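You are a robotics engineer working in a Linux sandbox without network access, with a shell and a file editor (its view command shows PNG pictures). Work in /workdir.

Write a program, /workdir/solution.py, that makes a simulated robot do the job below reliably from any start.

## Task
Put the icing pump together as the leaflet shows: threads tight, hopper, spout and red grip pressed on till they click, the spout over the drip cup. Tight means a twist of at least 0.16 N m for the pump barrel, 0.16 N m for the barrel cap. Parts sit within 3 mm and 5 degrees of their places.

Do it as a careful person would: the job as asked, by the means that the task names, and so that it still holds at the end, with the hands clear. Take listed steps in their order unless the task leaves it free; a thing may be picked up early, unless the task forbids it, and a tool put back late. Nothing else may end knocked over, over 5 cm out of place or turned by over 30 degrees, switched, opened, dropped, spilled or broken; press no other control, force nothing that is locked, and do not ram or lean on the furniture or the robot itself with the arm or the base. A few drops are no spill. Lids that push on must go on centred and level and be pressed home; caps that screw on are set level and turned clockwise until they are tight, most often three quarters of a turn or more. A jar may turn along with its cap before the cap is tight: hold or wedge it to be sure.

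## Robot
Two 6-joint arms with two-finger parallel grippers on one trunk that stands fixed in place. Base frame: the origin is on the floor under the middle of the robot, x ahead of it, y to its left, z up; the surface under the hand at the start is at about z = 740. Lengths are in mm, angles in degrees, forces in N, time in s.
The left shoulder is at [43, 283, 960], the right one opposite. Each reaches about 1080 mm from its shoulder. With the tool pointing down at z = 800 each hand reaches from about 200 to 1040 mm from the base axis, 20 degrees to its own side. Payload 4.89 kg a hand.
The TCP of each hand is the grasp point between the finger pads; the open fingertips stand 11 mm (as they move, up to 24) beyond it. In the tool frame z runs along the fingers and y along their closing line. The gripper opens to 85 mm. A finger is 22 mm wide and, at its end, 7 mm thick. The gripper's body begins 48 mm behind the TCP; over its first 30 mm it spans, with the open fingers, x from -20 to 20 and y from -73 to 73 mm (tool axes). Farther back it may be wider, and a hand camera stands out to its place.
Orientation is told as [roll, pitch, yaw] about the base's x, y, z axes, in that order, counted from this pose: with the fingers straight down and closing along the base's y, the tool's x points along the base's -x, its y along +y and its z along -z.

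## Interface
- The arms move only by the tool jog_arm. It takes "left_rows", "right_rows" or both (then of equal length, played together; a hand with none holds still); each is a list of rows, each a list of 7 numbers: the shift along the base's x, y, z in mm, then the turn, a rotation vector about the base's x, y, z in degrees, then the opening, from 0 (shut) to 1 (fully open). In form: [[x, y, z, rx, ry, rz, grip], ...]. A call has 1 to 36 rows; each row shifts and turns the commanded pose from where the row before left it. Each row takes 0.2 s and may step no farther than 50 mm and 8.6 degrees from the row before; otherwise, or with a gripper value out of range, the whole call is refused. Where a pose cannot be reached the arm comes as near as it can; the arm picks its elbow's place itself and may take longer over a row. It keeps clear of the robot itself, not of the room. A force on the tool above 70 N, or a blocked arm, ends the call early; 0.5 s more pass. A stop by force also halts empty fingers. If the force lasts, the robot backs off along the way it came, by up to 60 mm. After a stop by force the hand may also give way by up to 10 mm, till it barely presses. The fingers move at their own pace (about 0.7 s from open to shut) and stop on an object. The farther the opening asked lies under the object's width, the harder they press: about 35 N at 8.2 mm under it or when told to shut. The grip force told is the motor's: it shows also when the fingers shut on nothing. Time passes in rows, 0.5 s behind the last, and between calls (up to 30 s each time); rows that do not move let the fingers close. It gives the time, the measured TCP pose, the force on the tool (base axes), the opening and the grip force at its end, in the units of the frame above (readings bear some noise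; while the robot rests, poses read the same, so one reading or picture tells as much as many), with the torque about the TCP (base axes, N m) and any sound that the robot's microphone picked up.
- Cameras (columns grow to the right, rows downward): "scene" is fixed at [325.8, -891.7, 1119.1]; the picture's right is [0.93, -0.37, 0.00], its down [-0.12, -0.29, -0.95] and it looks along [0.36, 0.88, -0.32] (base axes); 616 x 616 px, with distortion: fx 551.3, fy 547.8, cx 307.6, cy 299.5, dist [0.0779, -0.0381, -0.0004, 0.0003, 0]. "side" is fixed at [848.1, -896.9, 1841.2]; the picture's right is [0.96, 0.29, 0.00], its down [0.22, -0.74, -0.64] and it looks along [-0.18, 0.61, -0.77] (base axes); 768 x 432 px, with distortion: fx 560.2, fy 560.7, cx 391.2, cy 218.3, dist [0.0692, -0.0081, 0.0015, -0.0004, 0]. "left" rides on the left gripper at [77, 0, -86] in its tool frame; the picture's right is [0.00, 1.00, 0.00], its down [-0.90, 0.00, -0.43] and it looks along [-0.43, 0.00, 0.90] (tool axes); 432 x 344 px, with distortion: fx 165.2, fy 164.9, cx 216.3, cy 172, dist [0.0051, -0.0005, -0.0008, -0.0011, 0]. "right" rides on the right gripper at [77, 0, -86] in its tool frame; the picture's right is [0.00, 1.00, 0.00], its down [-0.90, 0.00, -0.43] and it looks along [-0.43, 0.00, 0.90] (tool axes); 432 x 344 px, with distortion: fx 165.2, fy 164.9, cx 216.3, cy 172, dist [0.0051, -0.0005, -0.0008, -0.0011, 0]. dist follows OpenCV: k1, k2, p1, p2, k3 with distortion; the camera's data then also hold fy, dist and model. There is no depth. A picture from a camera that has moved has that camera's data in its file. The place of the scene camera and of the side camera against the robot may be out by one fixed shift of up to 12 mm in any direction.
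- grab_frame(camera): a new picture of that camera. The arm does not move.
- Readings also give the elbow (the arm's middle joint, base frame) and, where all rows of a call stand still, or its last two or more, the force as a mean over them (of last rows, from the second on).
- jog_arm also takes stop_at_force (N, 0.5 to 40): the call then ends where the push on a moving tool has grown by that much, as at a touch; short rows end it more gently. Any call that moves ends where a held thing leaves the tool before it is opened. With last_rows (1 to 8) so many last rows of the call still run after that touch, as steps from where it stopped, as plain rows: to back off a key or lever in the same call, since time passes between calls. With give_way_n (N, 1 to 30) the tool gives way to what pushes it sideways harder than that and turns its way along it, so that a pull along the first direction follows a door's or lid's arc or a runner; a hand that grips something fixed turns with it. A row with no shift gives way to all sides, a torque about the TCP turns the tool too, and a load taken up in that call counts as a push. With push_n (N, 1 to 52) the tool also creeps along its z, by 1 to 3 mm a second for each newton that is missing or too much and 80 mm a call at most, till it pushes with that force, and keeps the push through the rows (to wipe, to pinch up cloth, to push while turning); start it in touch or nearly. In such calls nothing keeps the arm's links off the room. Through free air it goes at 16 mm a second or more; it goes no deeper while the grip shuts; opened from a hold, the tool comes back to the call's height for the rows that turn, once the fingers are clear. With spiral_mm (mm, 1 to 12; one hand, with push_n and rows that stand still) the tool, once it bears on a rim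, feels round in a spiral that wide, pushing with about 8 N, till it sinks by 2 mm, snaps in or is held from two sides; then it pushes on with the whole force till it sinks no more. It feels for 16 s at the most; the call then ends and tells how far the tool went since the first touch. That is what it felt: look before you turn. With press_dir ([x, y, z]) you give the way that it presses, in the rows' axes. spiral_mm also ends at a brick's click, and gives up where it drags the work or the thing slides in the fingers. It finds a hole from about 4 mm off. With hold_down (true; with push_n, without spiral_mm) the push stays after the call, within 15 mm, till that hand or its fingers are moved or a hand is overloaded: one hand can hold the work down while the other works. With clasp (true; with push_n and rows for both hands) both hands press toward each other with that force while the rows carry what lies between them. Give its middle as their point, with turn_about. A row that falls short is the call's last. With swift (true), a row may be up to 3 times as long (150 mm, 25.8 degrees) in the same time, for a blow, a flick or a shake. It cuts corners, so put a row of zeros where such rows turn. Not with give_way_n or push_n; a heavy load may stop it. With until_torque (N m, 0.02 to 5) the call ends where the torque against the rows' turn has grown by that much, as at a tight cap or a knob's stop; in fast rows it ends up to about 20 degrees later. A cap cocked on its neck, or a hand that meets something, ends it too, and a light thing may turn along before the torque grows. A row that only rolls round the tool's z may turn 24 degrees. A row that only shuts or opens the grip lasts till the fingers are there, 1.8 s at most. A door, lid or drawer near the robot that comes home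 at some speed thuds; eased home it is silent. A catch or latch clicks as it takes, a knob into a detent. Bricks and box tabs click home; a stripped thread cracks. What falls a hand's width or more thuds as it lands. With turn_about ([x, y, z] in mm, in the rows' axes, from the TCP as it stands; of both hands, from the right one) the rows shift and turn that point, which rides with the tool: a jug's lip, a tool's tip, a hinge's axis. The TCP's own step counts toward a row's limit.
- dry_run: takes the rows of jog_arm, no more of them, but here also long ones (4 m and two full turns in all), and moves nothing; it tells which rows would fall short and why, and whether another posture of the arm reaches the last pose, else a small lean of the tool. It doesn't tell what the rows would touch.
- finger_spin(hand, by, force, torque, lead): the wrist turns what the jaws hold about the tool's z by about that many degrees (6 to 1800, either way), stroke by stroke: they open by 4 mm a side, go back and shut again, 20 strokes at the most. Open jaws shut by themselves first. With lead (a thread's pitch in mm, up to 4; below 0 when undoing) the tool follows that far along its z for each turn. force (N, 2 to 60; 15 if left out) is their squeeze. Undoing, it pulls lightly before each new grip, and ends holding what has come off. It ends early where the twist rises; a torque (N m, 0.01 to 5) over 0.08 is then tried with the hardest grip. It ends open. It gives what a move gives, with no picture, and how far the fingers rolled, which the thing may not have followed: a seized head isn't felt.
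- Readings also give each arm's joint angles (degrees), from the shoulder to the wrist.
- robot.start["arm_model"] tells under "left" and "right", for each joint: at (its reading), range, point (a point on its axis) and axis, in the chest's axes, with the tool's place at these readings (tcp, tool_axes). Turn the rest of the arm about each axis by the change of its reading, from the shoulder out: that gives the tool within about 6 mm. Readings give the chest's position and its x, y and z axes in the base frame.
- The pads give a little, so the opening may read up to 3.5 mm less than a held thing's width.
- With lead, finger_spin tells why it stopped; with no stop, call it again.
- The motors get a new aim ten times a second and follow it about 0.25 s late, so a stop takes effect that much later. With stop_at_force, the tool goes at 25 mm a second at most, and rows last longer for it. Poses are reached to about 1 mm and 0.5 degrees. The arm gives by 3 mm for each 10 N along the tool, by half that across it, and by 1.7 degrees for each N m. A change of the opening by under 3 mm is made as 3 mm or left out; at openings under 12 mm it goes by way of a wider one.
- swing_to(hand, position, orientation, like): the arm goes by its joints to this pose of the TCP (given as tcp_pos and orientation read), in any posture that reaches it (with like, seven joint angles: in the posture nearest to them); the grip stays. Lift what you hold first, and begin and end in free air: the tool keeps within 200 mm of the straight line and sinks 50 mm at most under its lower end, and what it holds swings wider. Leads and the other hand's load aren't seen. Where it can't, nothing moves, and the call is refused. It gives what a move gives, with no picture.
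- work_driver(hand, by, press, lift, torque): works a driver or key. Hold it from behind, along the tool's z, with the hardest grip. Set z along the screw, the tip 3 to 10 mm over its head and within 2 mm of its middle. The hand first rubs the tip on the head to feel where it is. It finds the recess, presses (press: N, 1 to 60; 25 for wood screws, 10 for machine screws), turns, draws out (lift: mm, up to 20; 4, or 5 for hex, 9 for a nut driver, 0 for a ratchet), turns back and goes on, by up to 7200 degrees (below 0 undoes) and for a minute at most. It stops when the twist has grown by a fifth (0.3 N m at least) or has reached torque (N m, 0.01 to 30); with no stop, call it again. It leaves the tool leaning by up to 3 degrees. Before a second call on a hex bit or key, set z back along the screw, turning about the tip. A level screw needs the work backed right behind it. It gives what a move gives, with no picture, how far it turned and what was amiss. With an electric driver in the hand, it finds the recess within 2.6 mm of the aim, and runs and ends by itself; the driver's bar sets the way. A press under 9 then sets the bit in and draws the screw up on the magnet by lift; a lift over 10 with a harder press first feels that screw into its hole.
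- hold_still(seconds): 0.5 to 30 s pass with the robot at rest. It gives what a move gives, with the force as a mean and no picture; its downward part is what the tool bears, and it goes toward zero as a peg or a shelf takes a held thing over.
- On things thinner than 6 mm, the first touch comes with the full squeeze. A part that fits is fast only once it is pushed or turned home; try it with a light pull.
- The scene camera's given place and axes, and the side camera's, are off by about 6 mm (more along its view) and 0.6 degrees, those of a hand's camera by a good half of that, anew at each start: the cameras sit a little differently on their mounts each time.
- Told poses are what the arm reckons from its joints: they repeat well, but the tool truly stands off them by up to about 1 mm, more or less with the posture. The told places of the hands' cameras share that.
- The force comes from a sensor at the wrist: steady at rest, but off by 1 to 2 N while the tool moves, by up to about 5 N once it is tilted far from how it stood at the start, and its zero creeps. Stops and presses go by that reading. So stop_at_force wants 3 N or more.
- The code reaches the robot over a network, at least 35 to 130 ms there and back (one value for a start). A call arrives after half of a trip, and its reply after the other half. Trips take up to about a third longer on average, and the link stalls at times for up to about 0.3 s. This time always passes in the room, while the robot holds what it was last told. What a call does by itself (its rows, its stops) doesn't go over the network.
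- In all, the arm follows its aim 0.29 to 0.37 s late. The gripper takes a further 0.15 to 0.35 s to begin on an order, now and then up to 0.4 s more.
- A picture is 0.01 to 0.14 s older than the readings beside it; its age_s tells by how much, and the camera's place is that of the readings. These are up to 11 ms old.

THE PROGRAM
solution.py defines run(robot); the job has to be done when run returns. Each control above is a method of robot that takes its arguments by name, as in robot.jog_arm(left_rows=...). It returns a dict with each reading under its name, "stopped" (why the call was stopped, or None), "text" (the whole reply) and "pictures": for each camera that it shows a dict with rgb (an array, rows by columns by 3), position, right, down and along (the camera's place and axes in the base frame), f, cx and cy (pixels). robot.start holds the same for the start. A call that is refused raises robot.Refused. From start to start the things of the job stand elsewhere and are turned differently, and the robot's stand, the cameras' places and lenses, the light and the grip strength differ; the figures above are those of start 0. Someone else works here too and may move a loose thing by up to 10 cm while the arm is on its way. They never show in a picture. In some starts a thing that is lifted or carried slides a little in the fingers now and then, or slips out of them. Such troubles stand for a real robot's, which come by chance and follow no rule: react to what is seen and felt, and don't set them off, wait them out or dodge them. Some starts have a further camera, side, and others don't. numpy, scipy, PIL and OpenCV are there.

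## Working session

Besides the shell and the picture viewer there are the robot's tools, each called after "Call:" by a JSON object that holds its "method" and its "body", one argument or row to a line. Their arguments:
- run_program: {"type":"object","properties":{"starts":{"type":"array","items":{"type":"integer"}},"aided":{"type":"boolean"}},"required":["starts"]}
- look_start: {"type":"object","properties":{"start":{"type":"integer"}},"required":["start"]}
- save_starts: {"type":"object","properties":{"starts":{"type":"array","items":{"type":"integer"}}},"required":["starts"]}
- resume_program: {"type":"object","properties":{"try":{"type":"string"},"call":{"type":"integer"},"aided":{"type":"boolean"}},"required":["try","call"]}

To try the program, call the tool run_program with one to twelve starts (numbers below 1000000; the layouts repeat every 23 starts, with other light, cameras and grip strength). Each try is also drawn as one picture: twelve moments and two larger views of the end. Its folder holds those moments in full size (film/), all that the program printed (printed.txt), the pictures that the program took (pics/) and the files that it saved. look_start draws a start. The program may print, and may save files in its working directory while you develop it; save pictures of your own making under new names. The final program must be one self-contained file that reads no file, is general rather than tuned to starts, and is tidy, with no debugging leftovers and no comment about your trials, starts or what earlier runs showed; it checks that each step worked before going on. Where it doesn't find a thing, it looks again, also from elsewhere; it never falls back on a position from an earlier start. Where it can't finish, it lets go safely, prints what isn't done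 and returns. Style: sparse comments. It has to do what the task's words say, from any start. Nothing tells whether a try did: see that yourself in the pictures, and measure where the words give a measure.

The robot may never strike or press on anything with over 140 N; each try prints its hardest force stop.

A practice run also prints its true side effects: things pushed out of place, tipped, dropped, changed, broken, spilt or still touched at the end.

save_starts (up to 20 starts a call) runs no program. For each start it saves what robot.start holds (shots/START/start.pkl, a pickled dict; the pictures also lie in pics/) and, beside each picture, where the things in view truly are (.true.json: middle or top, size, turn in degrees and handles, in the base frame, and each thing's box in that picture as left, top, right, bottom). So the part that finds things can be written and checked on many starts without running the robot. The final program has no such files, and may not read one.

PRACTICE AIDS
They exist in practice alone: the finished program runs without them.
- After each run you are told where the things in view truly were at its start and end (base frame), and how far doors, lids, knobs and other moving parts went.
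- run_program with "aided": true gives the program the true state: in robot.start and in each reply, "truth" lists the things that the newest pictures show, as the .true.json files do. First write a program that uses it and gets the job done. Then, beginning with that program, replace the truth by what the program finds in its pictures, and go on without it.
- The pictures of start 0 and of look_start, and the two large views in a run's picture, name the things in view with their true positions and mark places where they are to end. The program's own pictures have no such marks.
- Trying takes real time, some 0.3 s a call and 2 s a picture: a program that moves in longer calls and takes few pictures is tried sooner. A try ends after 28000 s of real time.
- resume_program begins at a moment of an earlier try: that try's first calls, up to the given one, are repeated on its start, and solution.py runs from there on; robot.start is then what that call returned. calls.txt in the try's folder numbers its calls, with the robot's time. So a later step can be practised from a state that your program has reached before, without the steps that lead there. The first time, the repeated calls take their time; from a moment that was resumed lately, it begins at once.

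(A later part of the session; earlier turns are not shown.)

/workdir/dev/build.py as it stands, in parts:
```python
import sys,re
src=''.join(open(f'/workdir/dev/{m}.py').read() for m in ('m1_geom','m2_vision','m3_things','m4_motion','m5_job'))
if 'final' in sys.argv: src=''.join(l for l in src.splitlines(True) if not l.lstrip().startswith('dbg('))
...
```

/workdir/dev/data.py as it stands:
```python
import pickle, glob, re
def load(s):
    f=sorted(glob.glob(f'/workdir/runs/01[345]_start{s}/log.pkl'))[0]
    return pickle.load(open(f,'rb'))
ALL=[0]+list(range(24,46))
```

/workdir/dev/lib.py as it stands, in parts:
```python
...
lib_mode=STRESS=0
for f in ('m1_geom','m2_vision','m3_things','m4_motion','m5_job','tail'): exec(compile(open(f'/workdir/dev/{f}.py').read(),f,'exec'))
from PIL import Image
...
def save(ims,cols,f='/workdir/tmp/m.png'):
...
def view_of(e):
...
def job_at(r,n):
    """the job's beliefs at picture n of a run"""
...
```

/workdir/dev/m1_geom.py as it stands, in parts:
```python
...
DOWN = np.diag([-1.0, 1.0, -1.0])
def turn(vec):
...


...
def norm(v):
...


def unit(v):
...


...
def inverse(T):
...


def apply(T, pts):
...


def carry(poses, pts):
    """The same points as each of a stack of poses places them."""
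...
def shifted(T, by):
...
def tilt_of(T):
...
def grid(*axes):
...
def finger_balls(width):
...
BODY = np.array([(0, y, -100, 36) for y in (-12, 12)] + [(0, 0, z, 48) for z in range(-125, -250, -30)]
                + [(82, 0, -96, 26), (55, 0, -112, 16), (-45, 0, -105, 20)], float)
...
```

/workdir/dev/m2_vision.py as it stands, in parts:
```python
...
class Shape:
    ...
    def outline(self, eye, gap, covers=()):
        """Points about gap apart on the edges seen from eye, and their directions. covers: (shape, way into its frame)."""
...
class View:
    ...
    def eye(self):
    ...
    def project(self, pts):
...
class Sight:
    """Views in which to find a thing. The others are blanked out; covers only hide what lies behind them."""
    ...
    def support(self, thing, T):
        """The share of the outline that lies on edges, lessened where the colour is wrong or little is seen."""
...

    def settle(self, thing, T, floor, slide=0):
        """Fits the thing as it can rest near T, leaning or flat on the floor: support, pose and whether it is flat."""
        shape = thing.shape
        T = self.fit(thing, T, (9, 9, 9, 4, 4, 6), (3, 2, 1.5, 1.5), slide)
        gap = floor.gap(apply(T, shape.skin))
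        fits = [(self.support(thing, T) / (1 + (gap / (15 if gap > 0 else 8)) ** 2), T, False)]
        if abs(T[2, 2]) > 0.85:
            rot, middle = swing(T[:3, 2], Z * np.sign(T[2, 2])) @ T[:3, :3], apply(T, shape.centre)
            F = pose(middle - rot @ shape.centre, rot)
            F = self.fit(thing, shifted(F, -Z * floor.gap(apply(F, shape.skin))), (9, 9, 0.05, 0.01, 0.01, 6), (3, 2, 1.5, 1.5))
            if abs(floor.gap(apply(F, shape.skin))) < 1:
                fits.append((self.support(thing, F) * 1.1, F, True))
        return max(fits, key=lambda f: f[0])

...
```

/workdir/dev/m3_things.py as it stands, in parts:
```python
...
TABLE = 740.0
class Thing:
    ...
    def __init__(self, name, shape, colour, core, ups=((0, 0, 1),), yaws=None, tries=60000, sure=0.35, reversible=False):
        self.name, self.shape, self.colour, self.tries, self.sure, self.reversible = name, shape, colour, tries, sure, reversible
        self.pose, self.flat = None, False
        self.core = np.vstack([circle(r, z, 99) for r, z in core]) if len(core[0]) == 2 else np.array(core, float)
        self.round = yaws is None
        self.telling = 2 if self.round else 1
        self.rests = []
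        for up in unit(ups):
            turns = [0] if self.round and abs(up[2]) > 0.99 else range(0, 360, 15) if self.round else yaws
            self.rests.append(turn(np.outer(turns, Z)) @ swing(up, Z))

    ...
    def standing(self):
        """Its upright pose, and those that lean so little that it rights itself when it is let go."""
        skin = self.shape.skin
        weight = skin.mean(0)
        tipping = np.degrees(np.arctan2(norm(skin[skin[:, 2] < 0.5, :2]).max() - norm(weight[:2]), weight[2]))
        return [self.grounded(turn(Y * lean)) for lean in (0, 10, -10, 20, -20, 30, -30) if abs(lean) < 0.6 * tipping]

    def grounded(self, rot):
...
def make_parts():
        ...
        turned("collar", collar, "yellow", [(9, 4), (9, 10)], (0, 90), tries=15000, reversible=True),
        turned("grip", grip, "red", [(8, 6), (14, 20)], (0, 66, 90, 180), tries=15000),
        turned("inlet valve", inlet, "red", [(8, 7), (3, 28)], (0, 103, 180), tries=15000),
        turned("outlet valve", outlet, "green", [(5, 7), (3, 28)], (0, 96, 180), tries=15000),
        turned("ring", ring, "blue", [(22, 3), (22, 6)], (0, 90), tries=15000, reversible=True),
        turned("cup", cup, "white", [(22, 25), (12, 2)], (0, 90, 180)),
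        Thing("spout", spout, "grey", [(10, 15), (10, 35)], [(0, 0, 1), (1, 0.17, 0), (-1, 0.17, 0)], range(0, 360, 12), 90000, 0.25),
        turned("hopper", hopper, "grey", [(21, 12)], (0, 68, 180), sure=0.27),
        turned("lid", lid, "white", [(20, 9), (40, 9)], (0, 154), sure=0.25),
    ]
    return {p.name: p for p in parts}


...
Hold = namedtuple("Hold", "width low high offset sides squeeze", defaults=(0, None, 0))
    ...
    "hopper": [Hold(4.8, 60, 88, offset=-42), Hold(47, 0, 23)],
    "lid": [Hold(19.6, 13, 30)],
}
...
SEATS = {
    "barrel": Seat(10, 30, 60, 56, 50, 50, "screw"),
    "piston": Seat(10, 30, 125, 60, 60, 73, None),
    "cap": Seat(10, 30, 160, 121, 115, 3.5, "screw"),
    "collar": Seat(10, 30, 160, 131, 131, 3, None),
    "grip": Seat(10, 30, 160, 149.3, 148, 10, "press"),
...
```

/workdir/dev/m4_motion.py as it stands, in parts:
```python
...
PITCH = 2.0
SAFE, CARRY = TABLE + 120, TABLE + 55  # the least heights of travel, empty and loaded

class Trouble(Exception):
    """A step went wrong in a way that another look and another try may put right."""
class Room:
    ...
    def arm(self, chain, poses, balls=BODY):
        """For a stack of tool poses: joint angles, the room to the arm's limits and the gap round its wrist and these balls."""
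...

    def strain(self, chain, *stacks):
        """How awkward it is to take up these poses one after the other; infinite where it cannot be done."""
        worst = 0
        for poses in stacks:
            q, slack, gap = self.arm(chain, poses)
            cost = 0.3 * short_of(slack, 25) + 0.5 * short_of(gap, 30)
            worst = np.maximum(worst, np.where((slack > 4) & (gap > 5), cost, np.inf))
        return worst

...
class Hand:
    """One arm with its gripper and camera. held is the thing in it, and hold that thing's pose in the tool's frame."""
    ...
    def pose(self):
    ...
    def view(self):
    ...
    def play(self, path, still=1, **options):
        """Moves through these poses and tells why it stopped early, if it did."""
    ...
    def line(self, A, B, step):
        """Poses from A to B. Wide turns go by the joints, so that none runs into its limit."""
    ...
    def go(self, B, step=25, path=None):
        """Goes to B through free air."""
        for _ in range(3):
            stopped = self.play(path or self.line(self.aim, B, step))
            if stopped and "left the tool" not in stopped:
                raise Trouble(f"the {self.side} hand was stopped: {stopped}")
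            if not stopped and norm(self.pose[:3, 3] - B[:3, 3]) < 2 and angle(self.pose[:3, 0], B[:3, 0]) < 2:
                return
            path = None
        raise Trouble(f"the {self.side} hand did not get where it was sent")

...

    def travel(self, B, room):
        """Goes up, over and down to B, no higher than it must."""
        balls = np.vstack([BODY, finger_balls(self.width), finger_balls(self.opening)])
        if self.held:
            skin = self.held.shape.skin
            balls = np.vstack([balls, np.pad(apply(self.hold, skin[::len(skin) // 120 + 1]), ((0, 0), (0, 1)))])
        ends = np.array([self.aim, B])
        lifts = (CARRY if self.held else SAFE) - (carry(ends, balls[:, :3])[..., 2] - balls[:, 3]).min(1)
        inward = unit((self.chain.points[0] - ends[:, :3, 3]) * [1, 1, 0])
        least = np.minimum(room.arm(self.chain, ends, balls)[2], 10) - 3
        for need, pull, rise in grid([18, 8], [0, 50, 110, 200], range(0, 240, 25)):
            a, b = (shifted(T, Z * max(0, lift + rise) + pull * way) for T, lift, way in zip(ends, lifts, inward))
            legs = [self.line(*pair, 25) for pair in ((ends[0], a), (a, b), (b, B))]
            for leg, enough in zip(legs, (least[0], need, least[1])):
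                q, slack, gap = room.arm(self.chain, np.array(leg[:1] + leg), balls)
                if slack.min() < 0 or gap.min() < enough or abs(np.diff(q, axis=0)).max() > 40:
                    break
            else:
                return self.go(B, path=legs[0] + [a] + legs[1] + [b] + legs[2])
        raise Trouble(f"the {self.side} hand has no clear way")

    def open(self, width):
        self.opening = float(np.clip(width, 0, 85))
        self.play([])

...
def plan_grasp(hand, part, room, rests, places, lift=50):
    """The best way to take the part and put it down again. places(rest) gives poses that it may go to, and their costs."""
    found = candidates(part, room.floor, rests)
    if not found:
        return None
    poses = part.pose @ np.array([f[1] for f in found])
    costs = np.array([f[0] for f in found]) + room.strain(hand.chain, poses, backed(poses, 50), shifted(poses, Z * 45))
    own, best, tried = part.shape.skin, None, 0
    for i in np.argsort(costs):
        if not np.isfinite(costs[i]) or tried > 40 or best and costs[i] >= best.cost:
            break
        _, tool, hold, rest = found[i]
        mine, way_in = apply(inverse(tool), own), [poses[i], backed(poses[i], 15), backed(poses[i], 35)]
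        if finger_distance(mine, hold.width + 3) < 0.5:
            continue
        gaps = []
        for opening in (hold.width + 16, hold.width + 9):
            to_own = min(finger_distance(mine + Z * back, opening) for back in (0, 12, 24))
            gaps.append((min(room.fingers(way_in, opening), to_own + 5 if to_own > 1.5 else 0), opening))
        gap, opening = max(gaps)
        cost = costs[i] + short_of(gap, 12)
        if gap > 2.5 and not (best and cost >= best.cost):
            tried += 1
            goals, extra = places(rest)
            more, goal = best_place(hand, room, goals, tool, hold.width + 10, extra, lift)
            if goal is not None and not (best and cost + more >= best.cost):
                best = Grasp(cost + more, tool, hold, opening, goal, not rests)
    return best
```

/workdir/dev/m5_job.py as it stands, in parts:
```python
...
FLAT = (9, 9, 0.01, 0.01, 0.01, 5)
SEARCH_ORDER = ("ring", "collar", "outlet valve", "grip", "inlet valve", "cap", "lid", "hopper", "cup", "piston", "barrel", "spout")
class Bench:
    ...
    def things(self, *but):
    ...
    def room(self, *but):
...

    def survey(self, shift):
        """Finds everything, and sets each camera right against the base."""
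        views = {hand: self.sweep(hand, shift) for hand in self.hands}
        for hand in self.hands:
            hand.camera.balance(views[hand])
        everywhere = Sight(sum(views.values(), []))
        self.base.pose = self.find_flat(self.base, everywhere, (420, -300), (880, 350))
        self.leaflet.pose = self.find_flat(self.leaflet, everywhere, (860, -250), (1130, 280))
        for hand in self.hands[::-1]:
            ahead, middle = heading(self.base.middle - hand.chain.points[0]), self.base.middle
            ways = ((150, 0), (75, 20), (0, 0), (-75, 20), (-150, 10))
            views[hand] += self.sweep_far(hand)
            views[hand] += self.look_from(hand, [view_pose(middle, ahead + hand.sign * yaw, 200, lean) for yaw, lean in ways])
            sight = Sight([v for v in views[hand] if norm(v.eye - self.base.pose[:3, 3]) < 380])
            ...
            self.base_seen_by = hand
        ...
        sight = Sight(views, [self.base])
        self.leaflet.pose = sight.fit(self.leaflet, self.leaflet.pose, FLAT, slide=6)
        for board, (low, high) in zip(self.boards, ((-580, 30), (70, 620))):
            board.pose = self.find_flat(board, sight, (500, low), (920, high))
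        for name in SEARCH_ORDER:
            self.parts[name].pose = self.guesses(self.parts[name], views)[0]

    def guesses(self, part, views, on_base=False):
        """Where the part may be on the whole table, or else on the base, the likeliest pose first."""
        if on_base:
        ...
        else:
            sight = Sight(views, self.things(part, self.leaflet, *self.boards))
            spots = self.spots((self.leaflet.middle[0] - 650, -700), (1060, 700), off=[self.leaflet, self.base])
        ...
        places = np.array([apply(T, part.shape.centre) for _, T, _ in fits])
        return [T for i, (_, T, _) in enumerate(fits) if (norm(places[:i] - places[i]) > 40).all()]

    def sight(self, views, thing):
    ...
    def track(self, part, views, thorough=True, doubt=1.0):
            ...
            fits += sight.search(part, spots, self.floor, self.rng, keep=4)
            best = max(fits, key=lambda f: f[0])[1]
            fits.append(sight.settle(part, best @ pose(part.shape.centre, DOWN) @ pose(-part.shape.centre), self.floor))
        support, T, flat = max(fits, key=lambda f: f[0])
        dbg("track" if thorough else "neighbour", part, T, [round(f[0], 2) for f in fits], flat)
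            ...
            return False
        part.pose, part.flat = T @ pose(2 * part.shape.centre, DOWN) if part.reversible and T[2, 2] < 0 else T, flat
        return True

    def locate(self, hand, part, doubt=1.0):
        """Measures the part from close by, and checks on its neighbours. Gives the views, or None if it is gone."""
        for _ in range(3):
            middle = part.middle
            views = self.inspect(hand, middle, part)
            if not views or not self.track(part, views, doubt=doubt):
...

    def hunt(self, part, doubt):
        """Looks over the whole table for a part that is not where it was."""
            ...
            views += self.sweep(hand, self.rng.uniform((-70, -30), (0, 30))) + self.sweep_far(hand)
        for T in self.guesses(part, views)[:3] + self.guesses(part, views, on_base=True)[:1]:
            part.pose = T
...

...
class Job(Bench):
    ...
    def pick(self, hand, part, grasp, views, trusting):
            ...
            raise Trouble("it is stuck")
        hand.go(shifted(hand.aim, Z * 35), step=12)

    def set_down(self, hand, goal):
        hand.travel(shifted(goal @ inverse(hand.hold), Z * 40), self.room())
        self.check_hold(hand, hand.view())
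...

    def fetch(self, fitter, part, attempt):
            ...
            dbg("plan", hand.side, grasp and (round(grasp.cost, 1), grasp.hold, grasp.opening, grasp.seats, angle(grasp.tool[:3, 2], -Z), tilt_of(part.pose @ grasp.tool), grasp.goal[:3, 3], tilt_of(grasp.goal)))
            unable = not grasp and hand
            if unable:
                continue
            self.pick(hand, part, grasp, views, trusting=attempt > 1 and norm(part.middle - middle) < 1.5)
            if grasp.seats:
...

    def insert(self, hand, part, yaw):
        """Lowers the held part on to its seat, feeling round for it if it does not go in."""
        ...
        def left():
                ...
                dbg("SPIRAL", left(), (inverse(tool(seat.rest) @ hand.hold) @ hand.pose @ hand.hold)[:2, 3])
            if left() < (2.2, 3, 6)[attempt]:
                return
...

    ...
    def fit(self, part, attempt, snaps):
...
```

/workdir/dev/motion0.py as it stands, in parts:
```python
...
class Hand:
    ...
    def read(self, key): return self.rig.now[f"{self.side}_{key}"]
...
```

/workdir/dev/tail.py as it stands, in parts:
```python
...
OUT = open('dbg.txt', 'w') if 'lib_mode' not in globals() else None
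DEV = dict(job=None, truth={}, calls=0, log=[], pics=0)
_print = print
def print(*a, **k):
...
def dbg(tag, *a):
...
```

```bash
cd /workdir && cat > tmp/a.py <<'E'
import sys; sys.path.insert(0,'/workdir/dev')
from lib import *
ims=[]
for r,ns in (('018_start29',(63,64,65,70,71,72,73)),('018_start31',(68,69,70,79,80,81,82))):
    job,pics=job_at(r,1+max(ns))
    for n in ns:
        v=view_of(pics[n]); t=[t for t in pics[n]['truth'] if t['name']=='barrel cap'][0]
        c=v.project(np.array(t['centre'],float)).astype(int); im=np.pad(v.rgb,((40,40),(40,40),(0,0)))[c[1]:c[1]+80,c[0]:c[0]+80]
        ims.append(np.uint8(cv2.resize(im**0.5,None,fx=3,fy=3,interpolation=cv2.INTER_CUBIC).clip(0,1)*255))
save(ims,7)
E
python tmp/a.py; for s in 33 37; do echo "== $s"; awk '/===== spout/{p=1} /===== hopper/{p=0} p' runs/018_start$s/dbg.txt | grep -v neighbour | grep -B12 -A3 "did not click" | cut -c1-200; done
```

```text
== 33
  [812 p271 2135s] track spout [ 668.6 -218.9  789.5] t0 {err [0.6 1.1 0.5] 0} [0.50 0.49 0.33 0.29 0.25 0.10] True
  [812 p271 2135s] plan right [-4.90 [10 55 75 0 [90 -90] 0] 26 True 0.00 180.00 [500.62  70.95 791.29] 0.02]
  [815 p272 2144s] pre-grasp spout [ 668.8 -219.   789.5] t0 {err [0.8 1.  0.5] 0} 0.26 [ 0.56 -0.33 -0.  ]
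  [818 p272 2150s] gripped 10.00 32.10
  [822 p273 2159s] hover base base [589.9  81.  780.4] t0 {err [-0.1  1.   3.4] 0} 0.51 [-0.21 -0.4 ] 0.70
  [822 p273 2159s] in hand spout [508.1 101.6 887. ] t2 {err [0.1 0.6 3. ] -3} 0.17 0.30 [ 3.35 -0.02  0.67] [-0.01  2.25 -0.  ] 4.24
  [822 p273 2159s] SLID
  [824 p273 2166s] down 2.63 [ 0.06 -0.57]
  [827 p273 2185s] SPIRAL 1.54 [-1.47 -1.62]
  [828 p273 2188s] pushed 24 1 872.90 10.00
  [829 p273 2190s] pushed 32 1 872.60 10.00
  [830 p273 2192s] pushed 40 1 866.40 10.00
spout: it did not click
  [835 p274 2204s] in hand spout [ 664.8 -220.2  828.9] t2 {err [-1.2 -1.2 -4.1] -1} 0.20 0.26 [ 2.13  0.02 -1.08] [-0.01  2.61  0.01] 2.81
  [837 p274 2209s] set down spout [ 664.9 -220.5  785.2] t0 {err [-1.1 -2.5 -3.8] -3} [-0.6  -0.5  -4.37]
  [847 p277 2230s] track spout [ 667.  -215.4  789.5] t0 {err [-0.   0.6  0.5] 0} [0.46 0.46 0.29 0.26 0.26 0.07] True
== 37
  [689 p202 1845s] plan right [5.00 [10 55 75 0 [90 -90] 0] 19 True 0.00 166.29 [542.28  17.03 791.3 ] 0.01]
  [692 p203 1857s] pre-grasp spout [563.4 -46.5 775.8] t14 {err [-1.6 -0.5  4.8] -9} 0.39 [ 1.08  1.61 -0.15]
  [695 p203 1864s] gripped 10.10 33.60
  [699 p204 1871s] hover base base [625.5  52.1 780.4] t0 {err [-0.5 -0.9  3.4] 0} 0.55 [ 0.53 -0.82] 1.36
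  [699 p204 1871s] in hand spout [541.   47.4 888.1] t2 {err [-1.  -2.6  3.1] -6} 0.15 0.22 [ 3.13 -0.04  0.5 ] [ 0.    1.92 -0.01] 3.63
  [699 p204 1871s] SLID
  [701 p204 1876s] down 23.38 [-0.53  0.25]
  [702 p204 1882s] stopped stopped in row 3 (right hand): it sank and bears again, or is held from two sides; the commanded pose is now the measured one
  [704 p204 1884s] SPIRAL 0.48 [-0.48 -0.38]
  [705 p204 1886s] pushed 24 1 869.50 10.10
  [706 p204 1888s] pushed 32 1 866.10 10.10
  [707 p204 1890s] pushed 40 1 865.90 10.10
spout: it did not click
  [711 p205 1902s] in hand spout [ 503.8 -204.   821.7] t1 {err [-0.2 -0.  -0.3] -3} 0.33 0.46 [-1.16 -0.   -1.76] [-0.01  0.79  0.  ] 2.75
  [713 p205 1907s] set down spout [ 505.1 -201.5  776.7] t0 {err [-0.9  2.5 -1.3] -4} [ 0.39  0.41 -3.02]
  [724 p208 1929s] track spout [ 504.4 -201.3  779.5] t0 {err [-0.6 -0.3  0.5] 0} [0.68 0.67 0.39 0.38 0.35 0.12] True
```

View /workdir/tmp/m.png

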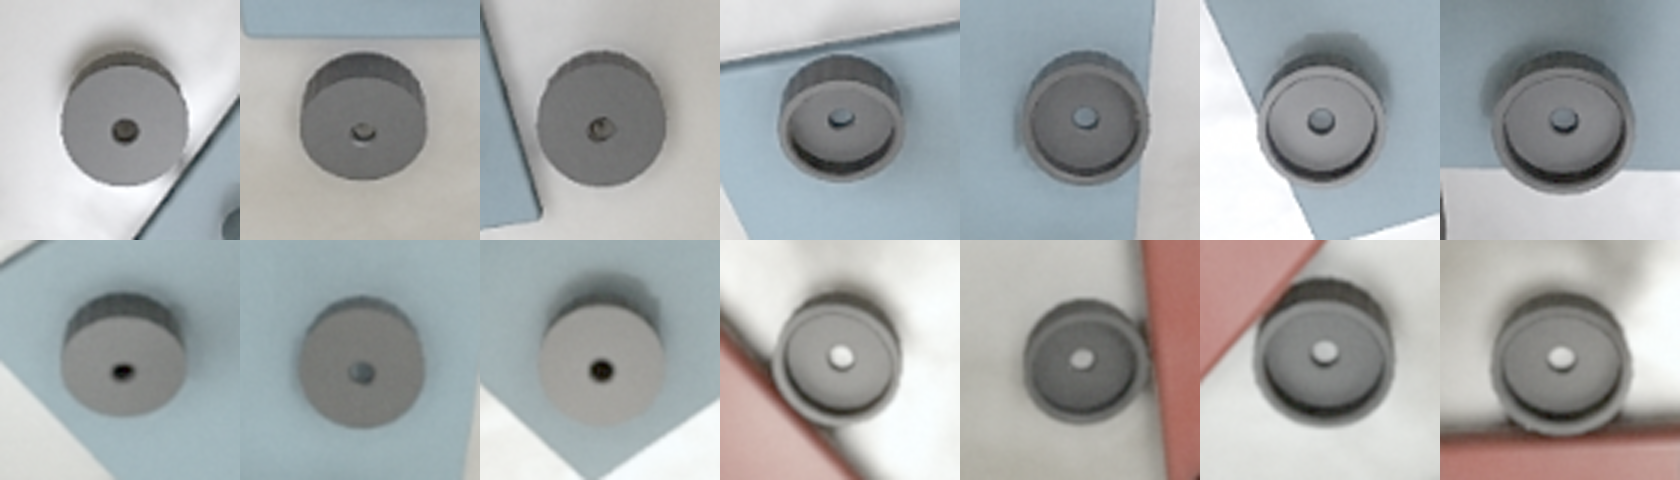

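```bash
cd /workdir && cp -r dev tmp/dev_018 && python - <<'E'
import re
def sub(f,a,b):
    s=open(f).read(); assert s.count(a)==1,(f,a,s.count(a)); open(f,'w').write(s.replace(a,b))
m2,m3,m4,m5=(f'/workdir/dev/{m}.py' for m in('m2_vision','m3_things','m4_motion','m5_job'))
# evidence
sub(m2,'''    def settle(self, thing, T, floor, slide=0):''','''    def best(self, thing, fits):
        """The best of these fits, where one that accounts for more edges counts for more."""
        def length(T):
            return sum(len(thing.shape.outline(apply(inverse(T), view.eye), 2)[0]) for view, _ in self.views)
        return max(fits, key=lambda fit: fit[0] * length(fit[1]) ** 0.5)

    def settle(self, thing, T, floor, slide=0):''')
sub(m5,"best = max(fits, key=lambda f: f[0])[1]\n","best = sight.best(part, fits)[1]\n")
sub(m5,"support, T, flat = max(fits, key=lambda f: f[0])","support, T, flat = sight.best(part, fits)")
sub(m5,'''        part.pose, part.flat = T @ pose(2 * part.shape.centre, DOWN) if part.reversible and T[2, 2] < 0 else T, flat
''','''        part.pose = T @ pose(2 * part.shape.centre, DOWN) if part.reversible and T[2, 2] < 0 else T
        part.support, part.flat = support, flat
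''')
sub(m3,"self.pose, self.flat = None, False","self.pose, self.support, self.flat = None, 1.0, False")
# leaflet
sub(m5,'''        self.leaflet.pose = sight.fit(self.leaflet, self.leaflet.pose, FLAT, slide=6)
''','''        self.place_leaflet(Sight([v for v in views if v.eye[0] > 700], [self.base]))
''')
sub(m5,'''    def survey(self, shift):''','''    def place_leaflet(self, sight):
        """Tries the leaflet all along its foot, since the lines printed on it look like its ends."""
        T = sight.fit(self.leaflet, self.leaflet.pose, FLAT, slide=6)
        T = max((T @ pose(X * by) for by in range(-360, 361, 3)), key=lambda T: sight.support(self.leaflet, T))
        self.leaflet.pose = sight.fit(self.leaflet, T, FLAT)
        dbg("leaflet", self.leaflet, self.leaflet.pose, sight.support(self.leaflet, self.leaflet.pose))

    def survey(self, shift):''')
sub(m5,'''        for name in SEARCH_ORDER:
            self.parts[name].pose = self.guesses(self.parts[name], views)[0]
''','''        for part in map(self.parts.get, SEARCH_ORDER):
            part.support, part.pose = self.guesses(part, views)[0]
''')
sub(m5,'''or else on the base, the likeliest pose first."""''','''or else on the base: supports and poses, the best first."""''')
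sub(m5,"sight = Sight(views, self.things(part, self.leaflet, *self.boards))","sight = Sight(views, [t for t in self.things(part, self.leaflet, *self.boards) if t.support > 0.35])")
sub(m5,"return [T for i, (_, T, _) in enumerate(fits) if","return [fit[:2] for i, fit in enumerate(fits) if")
sub(m5,"for T in self.guesses(part, views)[:3]","for _, T in self.guesses(part, views)[:3]")
# no way -> hunt
sub(m5,'''            unable = not grasp and hand
            if unable:
                continue
''','''            if unable and not grasp:
                self.hunt(part, doubt)
            unable = not (grasp or unable) and hand
            if not grasp:
                continue
''')
sub(m5,"if left() < (2.2, 3, 6)[attempt]:","if left() < (3 if attempt else 2.2):")
# low carry
sub(m5,'''        hand.go(shifted(hand.aim, Z * 35), step=12)

''','''
''')
sub(m5,"hand.travel(shifted(goal @ inverse(hand.hold), Z * 40), self.room())","hand.travel(shifted(goal @ inverse(hand.hold), Z * 20), self.room())")
sub(m4,'''SAFE, CARRY = TABLE + 120, TABLE + 55  # the least heights of travel, empty and loaded''','''SAFE = TABLE + 120  # an empty hand travels above all loose parts''')
sub(m4,'''    def strain(self, chain, *stacks):''','''    def over(self, chain, poses, balls, level, need):
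        """These poses, at the least heights that keep the balls above the level and clear of all things, on gentle slopes."""
        lifts = level - (carry(poses, balls[:, :3])[..., 2] - balls[:, 3]).min(1)[:, None] + np.arange(0, 260, 6)
        tried = np.repeat(poses, lifts.shape[1], 0)
        tried[:, 2, 3] += lifts.ravel()
        blocked = self.arm(chain, tried, balls)[2].reshape(lifts.shape) < need
        lifts = np.where(blocked, lifts + 6, lifts[:, :1]).max(1)
        keep = [0, -1] if level < SAFE else slice(None)
        lifts[keep] = np.maximum(lifts[keep], 0)
        steps, poses = np.arange(len(poses)), poses.copy()
        poses[:, 2, 3] = (poses[:, 2, 3] + lifts - 20 * abs(steps - steps[:, None])).max(1)
        return list(poses)

    def strain(self, chain, *stacks):''')
s=open(m4).read(); a=s.index('    def travel(self, B, room):'); b=s.index('    def open(self, width):')
s=s[:a]+'''    def travel(self, B, room):
        """Goes to B over all that is in the way. A load is carried slowly and low, where it has not far to fall."""
        balls, step = np.vstack([BODY, finger_balls(self.width), finger_balls(self.opening)]), 15 if self.held else 25
        if self.held:
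            skin = self.held.shape.skin
            balls = np.vstack([balls, np.pad(apply(self.hold, skin[::len(skin) // 220 + 1]), ((0, 0), (0, 1)))])
        ends = np.array([self.aim, B])
        inward = unit((self.chain.points[0] - ends[:, :3, 3]) * [1, 1, 0])
        least = np.minimum(room.arm(self.chain, ends, balls)[2], 10) - 3
        for need, pull in grid([16, 8], [0, 50, 110, 200]):
            a, b = (shifted(T, pull * way) for T, way in zip(ends, inward))
            over = room.over(self.chain, np.array([a] + self.line(a, b, step)), balls, TABLE + 16 if self.held else SAFE, need)
            legs = [self.line(self.aim, over[0], step), over[1:], self.line(over[-1], B, step)]
            q, slack, gap = room.arm(self.chain, np.array([self.aim] + sum(legs, [])), balls)
            enough = np.repeat([least[0], need - 3, least[1]], [len(leg) for leg in legs])
            if slack[1:].min() > 0 and (gap[1:] > enough).all() and abs(np.diff(q, axis=0)).max() < 40:
                return self.go(B, path=sum(legs, []))
        raise Trouble(f"the {self.side} hand has no clear way")

'''+s[b:]
open(m4,'w').write(s)
sub(m4,'''        for _ in range(3):
            stopped = self.play(path or self.line(self.aim, B, step))
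''','''        path = path or self.line(self.aim, B, step)
        for _ in range(3):
            stopped = self.play(path)
''')
sub(m4,'''            path = None
''','''            path = path[np.argmin([norm(T - self.aim).sum() for T in path]):] if stopped else []
            path = self.line(self.aim, path[0] if path else B, step) + path[1:]
''')
E
cat dev/t_plan.py; cat dev/par.sh; cat dev/t_rest.py
```

```text
"""kinematic dry test of the planner on the cached layouts"""
exec(open('/workdir/dev/lib.py').read())
class Mock:
    class Refused(Exception): pass
    def __init__(s,start): s.start=start; s.now=dict(start); s.T={}; s.rows=0
    def jog_arm(s,**k):
        for side in('left','right'):
            for r in k.get(side+'_rows',[]):
                assert norm(np.array(r[:3]))<=50 and norm(np.array(r[3:6]))<=8.6 and 0<=r[6]<=1,r
                R=turn(r[3:6])@Rotation.from_euler('xyz',s.now[side+'_orientation'],degrees=True).as_matrix()
                s.now[side+'_orientation']=Rotation.from_matrix(R).as_euler('xyz',degrees=True); s.now[side+'_tcp_pos']=np.array(s.now[side+'_tcp_pos'])+r[:3]; s.rows+=1
                h=[h for h in job.hands if h.side==side][0]
                s.now[side+'_width']=h.gripped if h.held else r[6]*85
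        s.now['stopped']=None; return s.now
def load_job(s):
    global job
    d=load(s); job=Job(Mock(d['start'])); c=pickle.load(open(f'/workdir/tmp/cal{s}.pkl','rb')); F=pickle.load(open(f'/workdir/tmp/fix{s}.pkl','rb')); P=pickle.load(open(f'/workdir/tmp/parts{s}.pkl','rb'))
    job.base.pose=c['right'][1]; job.leaflet.pose=F['leaflet']
    for b in job.boards: b.pose=F[b.name]
    for n,p in job.parts.items():
        T=P[n][0][1]; t=d['truth'][tname(n)]
        if p.reversible and T[2,2]<0: T=T@pose(2*p.shape.centre,DOWN)
        c=apply(T,[0,-32.5,39.5] if n=='spout' else p.shape.centre)
        if norm(c-t['centre'])>8:
            print('  fix',n); T=p.lying[0]; c=apply(T,[0,-32.5,39.5] if n=='spout' else p.shape.centre); T=shifted(T,t['centre']-c)
        p.pose=T
    return job
if __name__=='__main__':
  for s in map(int,sys.argv[1:]):
    job=load_job(s); line=f'{s}:'; t0=time.process_time()
    for n in SEATS:
        p=job.parts[n]; hand=fitter=job.fitter(p); job.base_seen_by=hand; line+=f' {n[:4]}'
        try:
            for k in range(4):
                hand=fitter if fitter.distance(p.middle) < (800 if tilt_of(p.pose) < 30 else 700) else job.nearest(p); line+=hand.side[0].upper(); job.park(job.other(hand)); room=job.room(); V=view_poses(hand,job.room(p),p.middle)
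                if len(V)<3: line+=f'(views {len(V)})'
                hand.open(85)
                for T in V: hand.travel(T,room)
                g=job.plan(hand,fitter,p)
                if not g: line+=' NONE!'; break
                hand.open(g.opening); T=p.pose@g.tool; hand.travel(backed(T,50),room); hand.go(T); hand.held,hand.hold,hand.gripped=p,inverse(g.tool),g.hold.width; hand.go(shifted(T,Z*45))
                if g.seats:
                    if g.cost>0: line+=f'[{g.cost:.0f}]'
                    hand.travel(shifted(g.goal@g.tool,Z*(SEATS[n].clear+22-SEATS[n].rest)),job.room()); hand.go(g.goal@g.tool); hand.let_go(g.hold.width+10); break
                line+=f'[{g.cost:.0f} w{g.hold.width:.0f} {180-tilt_of(T):.0f}/{180-tilt_of(g.goal@g.tool):.0f}{" LIE" if tilt_of(g.goal)>40 else " lean%.0f"%tilt_of(g.goal) if tilt_of(g.goal)>1 else ""}]'
                hand.travel(shifted(g.goal@g.tool,Z*40),job.room()); hand.go(g.goal@g.tool); hand.let_go(g.hold.width+10)
                if tilt_of(g.goal)<40: p.pose=pose([*p.pose[:2,3],job.floor(p.pose[None,:3,3])[0]],swing(p.pose[:3,2],Z)@p.pose[:3,:3])
        except Trouble as e: line+=f' TROUBLE({k}) {e}'; hand.held=None; hand.go(shifted(hand.aim,Z*50))
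        p.pose=job.on_seat(p,SEATS[n].home)
    print(line,f'rows {job.rig.robot.rows} t {time.process_time()-t0:.0f}',flush=True)
export OMP_NUM_THREADS=1 OPENBLAS_NUM_THREADS=1
python $1 0 24 25 26 27 28 29 30 31 32 33 34 > tmp/pa.txt 2>&1 & python $1 35 36 37 38 39 40 41 42 43 44 45 > tmp/pb.txt 2>&1; wait; cat tmp/pa.txt tmp/pb.txt
"""kinematic test: every part in every rest"""
exec(open('/workdir/dev/t_plan.py').read().split("if __name__")[0])
rng=np.random.default_rng(int(sys.argv[1]))
for s in map(int,sys.argv[2:]):
    job=load_job(s)
    for n in SEATS:
        p=job.parts[n]; line=f'{s} {n}:'; side=np.sign(p.middle[1]-job.base.middle[1]); home=p.middle
        for rots in p.rests:
            if rots[0][2,2]>0.99 or p.reversible and rots[0][2,2]<-0.9: continue
            spots=job.spots(home-130,home+130,10); spots=spots[(job.room(p).tree.query(spots+Z*45)[0]>p.shape.radius+5)&(spots[:,0]<880)&(spots[:,2]<752)]
            spots=spots[(job.floor(spots[:,None]+circle(p.shape.radius,0,8))==spots[:,2:]).all(1)]
            pts=job.room(p).points; spots=spots[cKDTree(pts[pts[:,2]>753,:2]).query(spots[:,:2])[0]>p.shape.radius+10]
            spot=spots[rng.integers(len(spots))]; G=p.grounded(turn(Z*rng.uniform(0,360))@rots[0])
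            p.pose=pose(spot-apply(G,p.shape.centre)*[1,1,0])@G; line+=f'\n     t{tilt_of(p.pose):.0f} at {spot[:2].round()}: '
            fitter=job.fitter(p); unable=None
            try:
                for k in range(6):
                    hand=job.other(unable) if unable else fitter if fitter.distance(p.middle) < (800 if tilt_of(p.pose) < 30 else 700) else job.nearest(p); line+=hand.side[0].upper(); job.park(job.other(hand)); room=job.room()
                    g=job.plan(hand,fitter,p); unable=not g and hand
                    if not g: line+=' none '; continue
                    hand.open(g.opening); T=p.pose@g.tool; hand.travel(backed(T,50),room); hand.go(T); hand.held,hand.hold,hand.gripped=p,inverse(g.tool),g.hold.width; hand.go(shifted(T,Z*45))
                    if g.seats:
                        hand.travel(shifted(g.goal@g.tool,Z*SEATS[n].lift),job.room()); hand.go(g.goal@g.tool); hand.let_go(g.hold.width+10); line+=' ok'; break
                    line+=f'[{g.cost:.0f} w{g.hold.width:.0f} {180-tilt_of(T):.0f}/{180-tilt_of(g.goal@g.tool):.0f} to {tilt_of(g.goal):.0f}] '
                    hand.travel(shifted(g.goal@g.tool,Z*40),job.room()); hand.go(g.goal@g.tool); hand.let_go(g.hold.width+10)
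                    if tilt_of(g.goal)<40: p.pose=pose([*p.pose[:2,3],job.floor(p.pose[None,:3,3])[0]],swing(p.pose[:3,2],Z)@p.pose[:3,:3])
                else: line+=' FAIL'
            except Trouble as e: line+=f' TROUBLE({k}) {e}'; hand.held=None; hand.go(shifted(hand.aim,Z*50))
        p.pose=job.on_seat(p,SEATS[n].home); print(line.replace('\n     ',' | '),flush=True)
```

```bash
cd /workdir && python - <<'E'
def sub(f,a,b,n=1):
    s=open(f).read(); assert s.count(a)==n,(f,a,s.count(a)); open(f,'w').write(s.replace(a,b))
m4='/workdir/dev/m4_motion.py'
sub(m4,'''            path = path[np.argmin([norm(T - self.aim).sum() for T in path]):] if stopped else []
            path = self.line(self.aim, path[0] if path else B, step) + path[1:]
''','''            nearest = np.argmin([norm(T - self.aim).sum() for T in path])
            path = self.line(self.aim, path[nearest], step) + path[nearest + 1:]
''')
for f in('t_plan','t_rest'):
    f=f'/workdir/dev/{f}.py'
    sub(f,"hand.go(shifted(T,Z*45))","hand.go(shifted(T,Z*10))"); sub(f,"g.goal@g.tool,Z*40)","g.goal@g.tool,Z*20)")
sub('/workdir/dev/t_plan.py',"def load_job(s):",'''STAT=[]
_g=Hand.go
def go2(self,B,step=25,path=None):
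    if path and self.held:
        room=job.room(); P=np.array(path); pts=carry(P@self.hold,self.held.shape.skin)
        d=room.tree.query(pts,distance_upper_bound=60)[0].min(1); h=job.floor.gap(pts)
        STAT.append((self.held.name,len(path),d[3:].min() if len(d)>3 else 60,h.mean(),h.min()))
    return _g(self,B,step,path)
Hand.go=go2
def load_job(s):''')
sub('/workdir/dev/t_plan.py',"    print(line,f'rows","    line+=' || mind %.0f minh %.0f '%(min(s[2] for s in STAT),min(s[4] for s in STAT))+' '.join('%s%d:%.0f'%(s[0][:2],s[1],s[3]) for s in STAT); STAT.clear()\n    print(line,f'rows")
E
time bash dev/par.sh dev/t_plan.py
```

```text
Traceback (most recent call last):
  File "/workdir/dev/t_plan.py", line 44, in <module>
    hand=fitter if fitter.distance(p.middle) < (800 if tilt_of(p.pose) < 30 else 700) else job.nearest(p); line+=hand.side[0].upper(); job.park(job.other(hand)); room=job.room(); V=view_poses(hand,job.room(p),p.middle)
                                                                                                                                       ~~~~~~~~^^^^^^^^^^^^^^^^^
  File "m5_job", line 30, in park
    T=P[n][0][1]; t=d['truth'][tname(n)]
        ^^^^^^^^^^^^^^^^^^^^^^^^^^^
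  File "m4_motion", line 164, in travel
  File "/workdir/dev/t_plan.py", line 22, in go2
    return _g(self,B,step,path)
  File "tail", line 46, in go
    hand.open(85)
    ^^^^
KeyError: 'rng'
Traceback (most recent call last):
  File "/workdir/dev/t_plan.py", line 44, in <module>
    hand=fitter if fitter.distance(p.middle) < (800 if tilt_of(p.pose) < 30 else 700) else job.nearest(p); line+=hand.side[0].upper(); job.park(job.other(hand)); room=job.room(); V=view_poses(hand,job.room(p),p.middle)
                                                                                                                                       ~~~~~~~~^^^^^^^^^^^^^^^^^
  File "m5_job", line 30, in park
    T=P[n][0][1]; t=d['truth'][tname(n)]
        ^^^^^^^^^^^^^^^^^^^^^^^^^^^
  File "m4_motion", line 164, in travel
  File "/workdir/dev/t_plan.py", line 22, in go2
    return _g(self,B,step,path)
  File "tail", line 46, in go
    hand.open(85)
    ^^^^
KeyError: 'rng'
real	0m0.946s
user	0m1.165s
sys	0m0.145s
```

```bash
cd /workdir && sed -i "s/^DEV = dict(job=None, /DEV = dict(job=None, rng=None, /" dev/tail.py && time bash dev/par.sh dev/t_plan.py
```

```text
Still running in the background as job /tmp/bash_jobs.1000/9f0bfaa69d28 (pid 5222).
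```

```bash
cat /tmp/bash_jobs.1000/9f0bfaa69d28/stdout /tmp/bash_jobs.1000/9f0bfaa69d28/stderr | cut -c1-520
```

```text
0: barrR[-4 w40 42/50]R pistR capR collR[4] gripR inleL outlL ringL cupL spouR[1 w36 36/55]R hoppL lidL || mind 13 minh 15 ba27:17 ba19:24 pi23:48 ca36:47 co31:53 gr38:42 in37:71 ou22:43 ri22:51 cu19:21 sp32:21 sp24:31 ho25:30 li33:58 rows 1874 t 47
24: barrR[5 w40 36/60]R pistR capR collR[7 w24 14/55 lean20]R gripR inleL outlL ringL cupL spouR[10 w36 32/60]R hoppL lidL || mind 14 minh 15 ba24:19 ba34:24 pi21:47 ca19:69 co11:20 co30:51 gr28:63 in13:34 ou31:71 ri38:41 cu25:87 sp36:27 sp21:31 ho23:30 li25:73 rows 1985 t 40
  fix barrel
25: barrR[-0 w40 32/60]R pistR capR collR gripR inleL[15 w24 2/2 LIE]L[13 w24 28/55 lean20]L outlL[0] ringL cupL spouR[10 w36 57/55]R[0] hoppL lidL || mind 14 minh 15 ba31:22 ba33:22 pi21:49 ca30:50 co26:55 gr40:43 in24:18 in19:24 in16:29 ou25:37 ri22:36 cu23:49 sp21:18 sp28:32 ho32:33 li24:78 rows 2028 t 65
26: barrR[-3 w40 19/60]R pistR capR collR gripR inleL outlL ringL cupL spouR[16 w36 44/60]R hoppL lidL || mind 13 minh 15 ba23:18 ba17:27 pi27:44 ca21:70 co26:53 gr37:43 in41:58 ou16:40 ri35:61 cu16:23 sp20:23 sp23:53 ho30:30 li34:82 rows 1809 t 39
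27: barrR[6 w40 2/3 LIE]R[-5 w40 47/45]R pistR capR[-3 w50 7/15]R collR gripR inleL outlL ringL cupL spouR[-3 w36 48/40]R hoppL lidL || mind 14 minh 15 ba30:31 ba25:16 ba29:21 pi22:48 ca13:19 ca25:56 co25:59 gr41:42 in39:32 ou28:29 ri30:73 cu20:21 sp26:17 sp29:73 ho39:40 li32:90 rows 2125 t 56
28: barrR[1 w40 51/50]R pistR capR collR gripR inleL outlL ringL cupL spouR[16 w36 6/9 LIE]R[-4 w36 40/50]R hoppL lidL || mind 13 minh 15 ba26:20 ba24:25 pi27:45 ca41:50 co32:52 gr40:41 in26:80 ou34:37 ri27:80 cu17:34 sp21:26 sp17:17 sp25:31 ho34:63 li28:66 rows 2043 t 55
29: barrR[-0 w40 42/50]R pistR capR collR[10 w24 15/55 lean20]R gripR inleL outlL ringL cupL spouR[12 w36 39/55]R hoppL lidL || mind 12 minh 15 ba25:36 ba35:23 pi36:43 ca35:53 co23:19 co26:60 gr28:53 in38:27 ou26:43 ri27:36 cu25:21 sp15:18 sp25:58 ho36:27 li35:55 rows 1895 t 46
30: barrR[7 w40 33/45 lean10]R pistR capR collR gripR inleL outlL[0] ringL cupL spouR[-2 w36 48/40]R[-11 w36 0/0]R hoppL lidL || mind 15 minh 15 ba34:40 ba22:25 pi28:40 ca23:58 co27:53 gr38:38 in38:30 ou26:75 ri19:34 cu34:78 sp29:17 sp14:18 sp17:33 ho23:28 li24:76 rows 2027 t 47
31: barrR[0 w40 33/60]R pistR capR collR[2 w24 20/20]R gripR inleL outlL ringL cupL spouR[-3 w36 39/50]R hoppL lidL || mind 14 minh 14 ba16:17 ba25:24 pi32:42 ca24:69 co6:21 co29:52 gr43:38 in31:63 ou16:30 ri25:42 cu22:34 sp15:18 sp34:36 ho31:59 li28:68 rows 1958 t 51
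32: barrR[3 w40 47/45]R pistR capR collR gripR inleL[21 w24 27/55 lean20]L outlL ringL cupL spouR[1 w36 30/60]R hoppL lidL || mind 14 minh 16 ba21:18 ba25:25 pi29:42 ca18:77 co29:57 gr42:39 in30:45 in31:26 ou31:26 ri24:110 cu21:33 sp24:23 sp28:34 ho31:33 li22:84 rows 1988 t 49
  fix spout
33: barrR[5 w40 30/55 lean10]R pistR capR collR gripR inleL outlL ringL cupL spouR[6 w36 30/60]R hoppL lidL || mind 14 minh 15 ba26:53 ba26:23 pi29:43 ca30:54 co25:57 gr37:47 in30:47 ou32:26 ri26:41 cu26:20 sp22:17 sp34:44 ho38:27 li30:61 rows 1922 t 44
34: barrR[12 w40 1/8 LIE]R[3 w40 47/45]R pistR capR collR[2 w24 20/20]R gripR inleL outlL[0] ringL cupL spouR[5 w36 33/55]R hoppL lidL || mind 15 minh 15 ba20:30 ba25:18 ba25:23 pi22:48 ca24:59 co5:21 co31:51 gr27:53 in19:29 ou26:39 ri26:88 cu22:52 sp27:18 sp26:42 ho27:67 li28:67 rows 2047 t 60
35: barrR[8 w40 36/60]R pistR capR collR[8 w24 21/55 lean10]R gripR inleL outlL ringL cupL spouR[-4 w36 42/30]R hoppL lidL || mind 14 minh 14 ba43:26 ba17:24 pi28:41 ca22:67 co13:21 co27:53 gr30:51 in21:32 ou29:33 ri27:82 cu17:33 sp33:17 sp29:75 ho33:64 li35:70 rows 2021 t 49
36: barrR[26 w40 23/60 lean10]R pistR capR collR gripR inleL outlL[0] ringL cupL spouR[-2 w36 36/55]R hoppL lidL || mind 15 minh 13 ba16:19 ba17:26 pi22:46 ca36:43 co23:66 gr33:42 in25:31 ou23:82 ri18:41 cu37:74 sp16:18 sp17:35 ho22:29 li21:87 rows 1828 t 42
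37: barrR[6 w40 39/55]R pistR capR collR gripR inleL outlL ringL cupL spouR[8 w36 31/60]R hoppL lidL || mind 14 minh 15 ba22:19 ba22:25 pi25:45 ca16:90 co23:70 gr31:49 in34:29 ou23:54 ri25:31 cu23:22 sp19:24 sp21:37 ho36:25 li30:62 rows 1753 t 44
38: barrR[3 w40 21/60 lean10]R pistR capR collR[7 w24 11/55 lean20]R gripR inleL outlL ringL cupL spouR[3 w36 40/50]R hoppL lidL || mind 14 minh 13 ba18:18 ba23:33 pi31:39 ca37:45 co11:21 co29:54 gr31:58 in16:30 ou32:69 ri14:46 cu28:80 sp19:25 sp17:34 ho25:29 li26:70 rows 1960 t 41
39: barrR[12 w40 23/60 lean10]R pistR capR collR[6 w24 16/50 lean20]R gripR inleL outlL ringL cupL spouR[-2 w36 49/40]R hoppL lidL || mind 12 minh 15 ba22:25 ba27:22 pi23:46 ca33:48 co11:17 co27:58 gr29:54 in23:29 ou16:32 ri25:52 cu20:30 sp28:17 sp27:41 ho34:57 li32:61 rows 1963 t 49
40: barrR pistR capR collR[7 w24 12/55 lean20]R gripR inleL outlL ringL cupL spouR[7 w36 32/60]R hoppL lidL || mind 14 minh 16 ba24:23 pi27:42 ca23:68 co17:16 co30:57 gr36:42 in33:44 ou26:34 ri30:80 cu25:37 sp20:19 sp25:54 ho38:58 li41:62 rows 1891 t 43
  fix spout
41: barrR[-1 w40 37/55]R pistR capR collR gripR inleL[13 w24 29/55 lean20]L outlL ringL cupL spouR[1 w36 30/60]R hoppL lidL || mind 14 minh 15 ba30:19 ba21:23 pi27:40 ca24:61 co30:51 gr38:42 in18:16 in20:29 ou25:76 ri18:36 cu25:91 sp24:18 sp22:29 ho23:29 li27:67 rows 1924 t 38
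  fix spout
42: barrR[13 w40 22/60 lean10]R pistR capR collR gripR inleL outlL ringL cupL spouR[14 w36 30/60]R hoppL lidL || mind 13 minh 15 ba30:29 ba27:32 pi19:49 ca20:78 co30:45 gr36:47 in35:58 ou34:67 ri16:40 cu31:68 sp23:26 sp21:30 ho27:30 li27:68 rows 1805 t 40
43: barrR[-2 w40 42/50]R pistR capR collR[0] gripR[18 w22 30/60 LIE]R[-2 w36 50/40]R inleL outlL ringL cupL spouR[6 w36 1/10 LIE]R[-5 w36 45/45]R hoppL lidL || mind 15 minh 15 ba23:17 ba32:21 pi24:45 ca23:70 co26:59 gr25:19 gr20:22 gr30:47 in15:32 ou22:28 ri24:47 cu30:44 sp20:19 sp21:18 sp24:36 ho30:29 li25:72 rows 2105 t 65
44: barrR[11 w40 26/60 lean10]R pistR capR collR[9 w24 24/55 lean10]R gripR[-6 w36 20/20]R inleL[3] outlL[2] ringL cupL[-9 w49 0/0]R spouR[8 w36 39/55]R hoppL lidL || mind 14 minh 16 ba36:29 ba25:24 pi21:49 ca29:51 co17:17 co33:46 gr17:19 gr25:56 in30:64 ou20:31 ri16:89 cu23:18 cu39:81 sp20:18 sp28:31 ho34:44 li24:77 rows 2095 t 63
  fix barrel
45: barrR[3 w40 32/60]R pistR capR collR[0] gripR inleL[18 w24 3/2 LIE]L[13 w24 58/25 lean20]L outlL ringL cupL spouR hoppL lidL || mind 15 minh 16 ba24:18 ba20:24 pi23:48 ca35:52 co26:57 gr31:47 in18:49 in21:23 in19:27 ou31:61 ri25:32 cu25:22 sp33:50 ho37:27 li30:61 rows 1945 t 47

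real	10m6.577s
user	18m36.585s
sys	0m3.106s
```

```bash
cd /workdir && python - <<'E'
def sub(f,a,b,n=1):
    s=open(f).read(); assert s.count(a)==n,(f,a,s.count(a)); open(f,'w').write(s.replace(a,b))
m3,m4='/workdir/dev/m3_things.py','/workdir/dev/m4_motion.py'
sub(m3,'''        return [self.grounded(turn(Y * lean)) for lean in (0, 10, -10, 20, -20, 30, -30) if abs(lean) < 0.6 * tipping]''',
'''        leans = (0, 10, -10, 20, -20, 30, -30, 45, -45, 60, -60)
        return [self.grounded(turn(Y * lean)) for lean in leans if abs(lean) < max(0.6 * tipping, 2 * tipping - 90)]''')
sub(m3,'"lid": [Hold(19.6, 13, 30)],','"lid": [Hold(19.6, 13, 30), Hold(79, 0, 7)],')
sub(m3,'(0, 154), sure','(0, 154, 180), sure')
sub(m4,"for opening in (hold.width + 16, hold.width + 9):","for opening in np.minimum(hold.width + np.array([16, 9]), 85):")
s=open('/workdir/dev/t_rest.py').read().replace("for n in SEATS:\n","for n in os.environ.get('PARTS',','.join(SEATS)).split(','):\n"); open('/workdir/dev/t_rest.py','w').write(s)
E
python - <<'E'
exec(open('/workdir/dev/lib.py').read())
for n,p in make_parts().items(): print(n,[round(float(tilt_of(T))) for T in p.standing])
E
time PARTS=lid python dev/t_rest.py 1 0 24 25 26
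```

```text
barrel [0, 10, 10]
piston [0, 10, 10]
cap [0, 10, 10, 20, 20, 30, 30, 45, 45]
collar [0, 10, 10, 20, 20, 30, 30]
grip [0, 10, 10, 20, 20]
inlet valve [0, 10, 10, 20, 20]
outlet valve [0, 10, 10]
ring [0, 10, 10, 20, 20, 30, 30, 45, 45, 60, 60]
cup [0, 10, 10, 20, 20, 30, 30]
spout [0]
hopper [0, 10, 10]
lid [0, 10, 10, 20, 20, 30, 30, 45, 45, 60, 60]
0 lid: | t154 at [460. 526.]: L none R none L none R none L none R none  FAIL | t180 at [470. 396.]: L none R none L none R none L none R none  FAIL
24 lid: | t154 at [529. 291.]: L none R none L none R none L none R none  FAIL | t180 at [539. 401.]: L none R none L none R none L none R none  FAIL
  fix barrel
25 lid: | t154 at [425. 491.]: L none R none L none R none L none R none  FAIL | t180 at [505. 501.]: L none R none L none R none L none R none  FAIL
26 lid: | t154 at [425. 340.]: L none R none L none R none L none R none  FAIL | t180 at [415. 390.]: L none R none L none R none L none R none  FAIL
real	1m33.467s
user	1m32.585s
sys	0m0.107s
```

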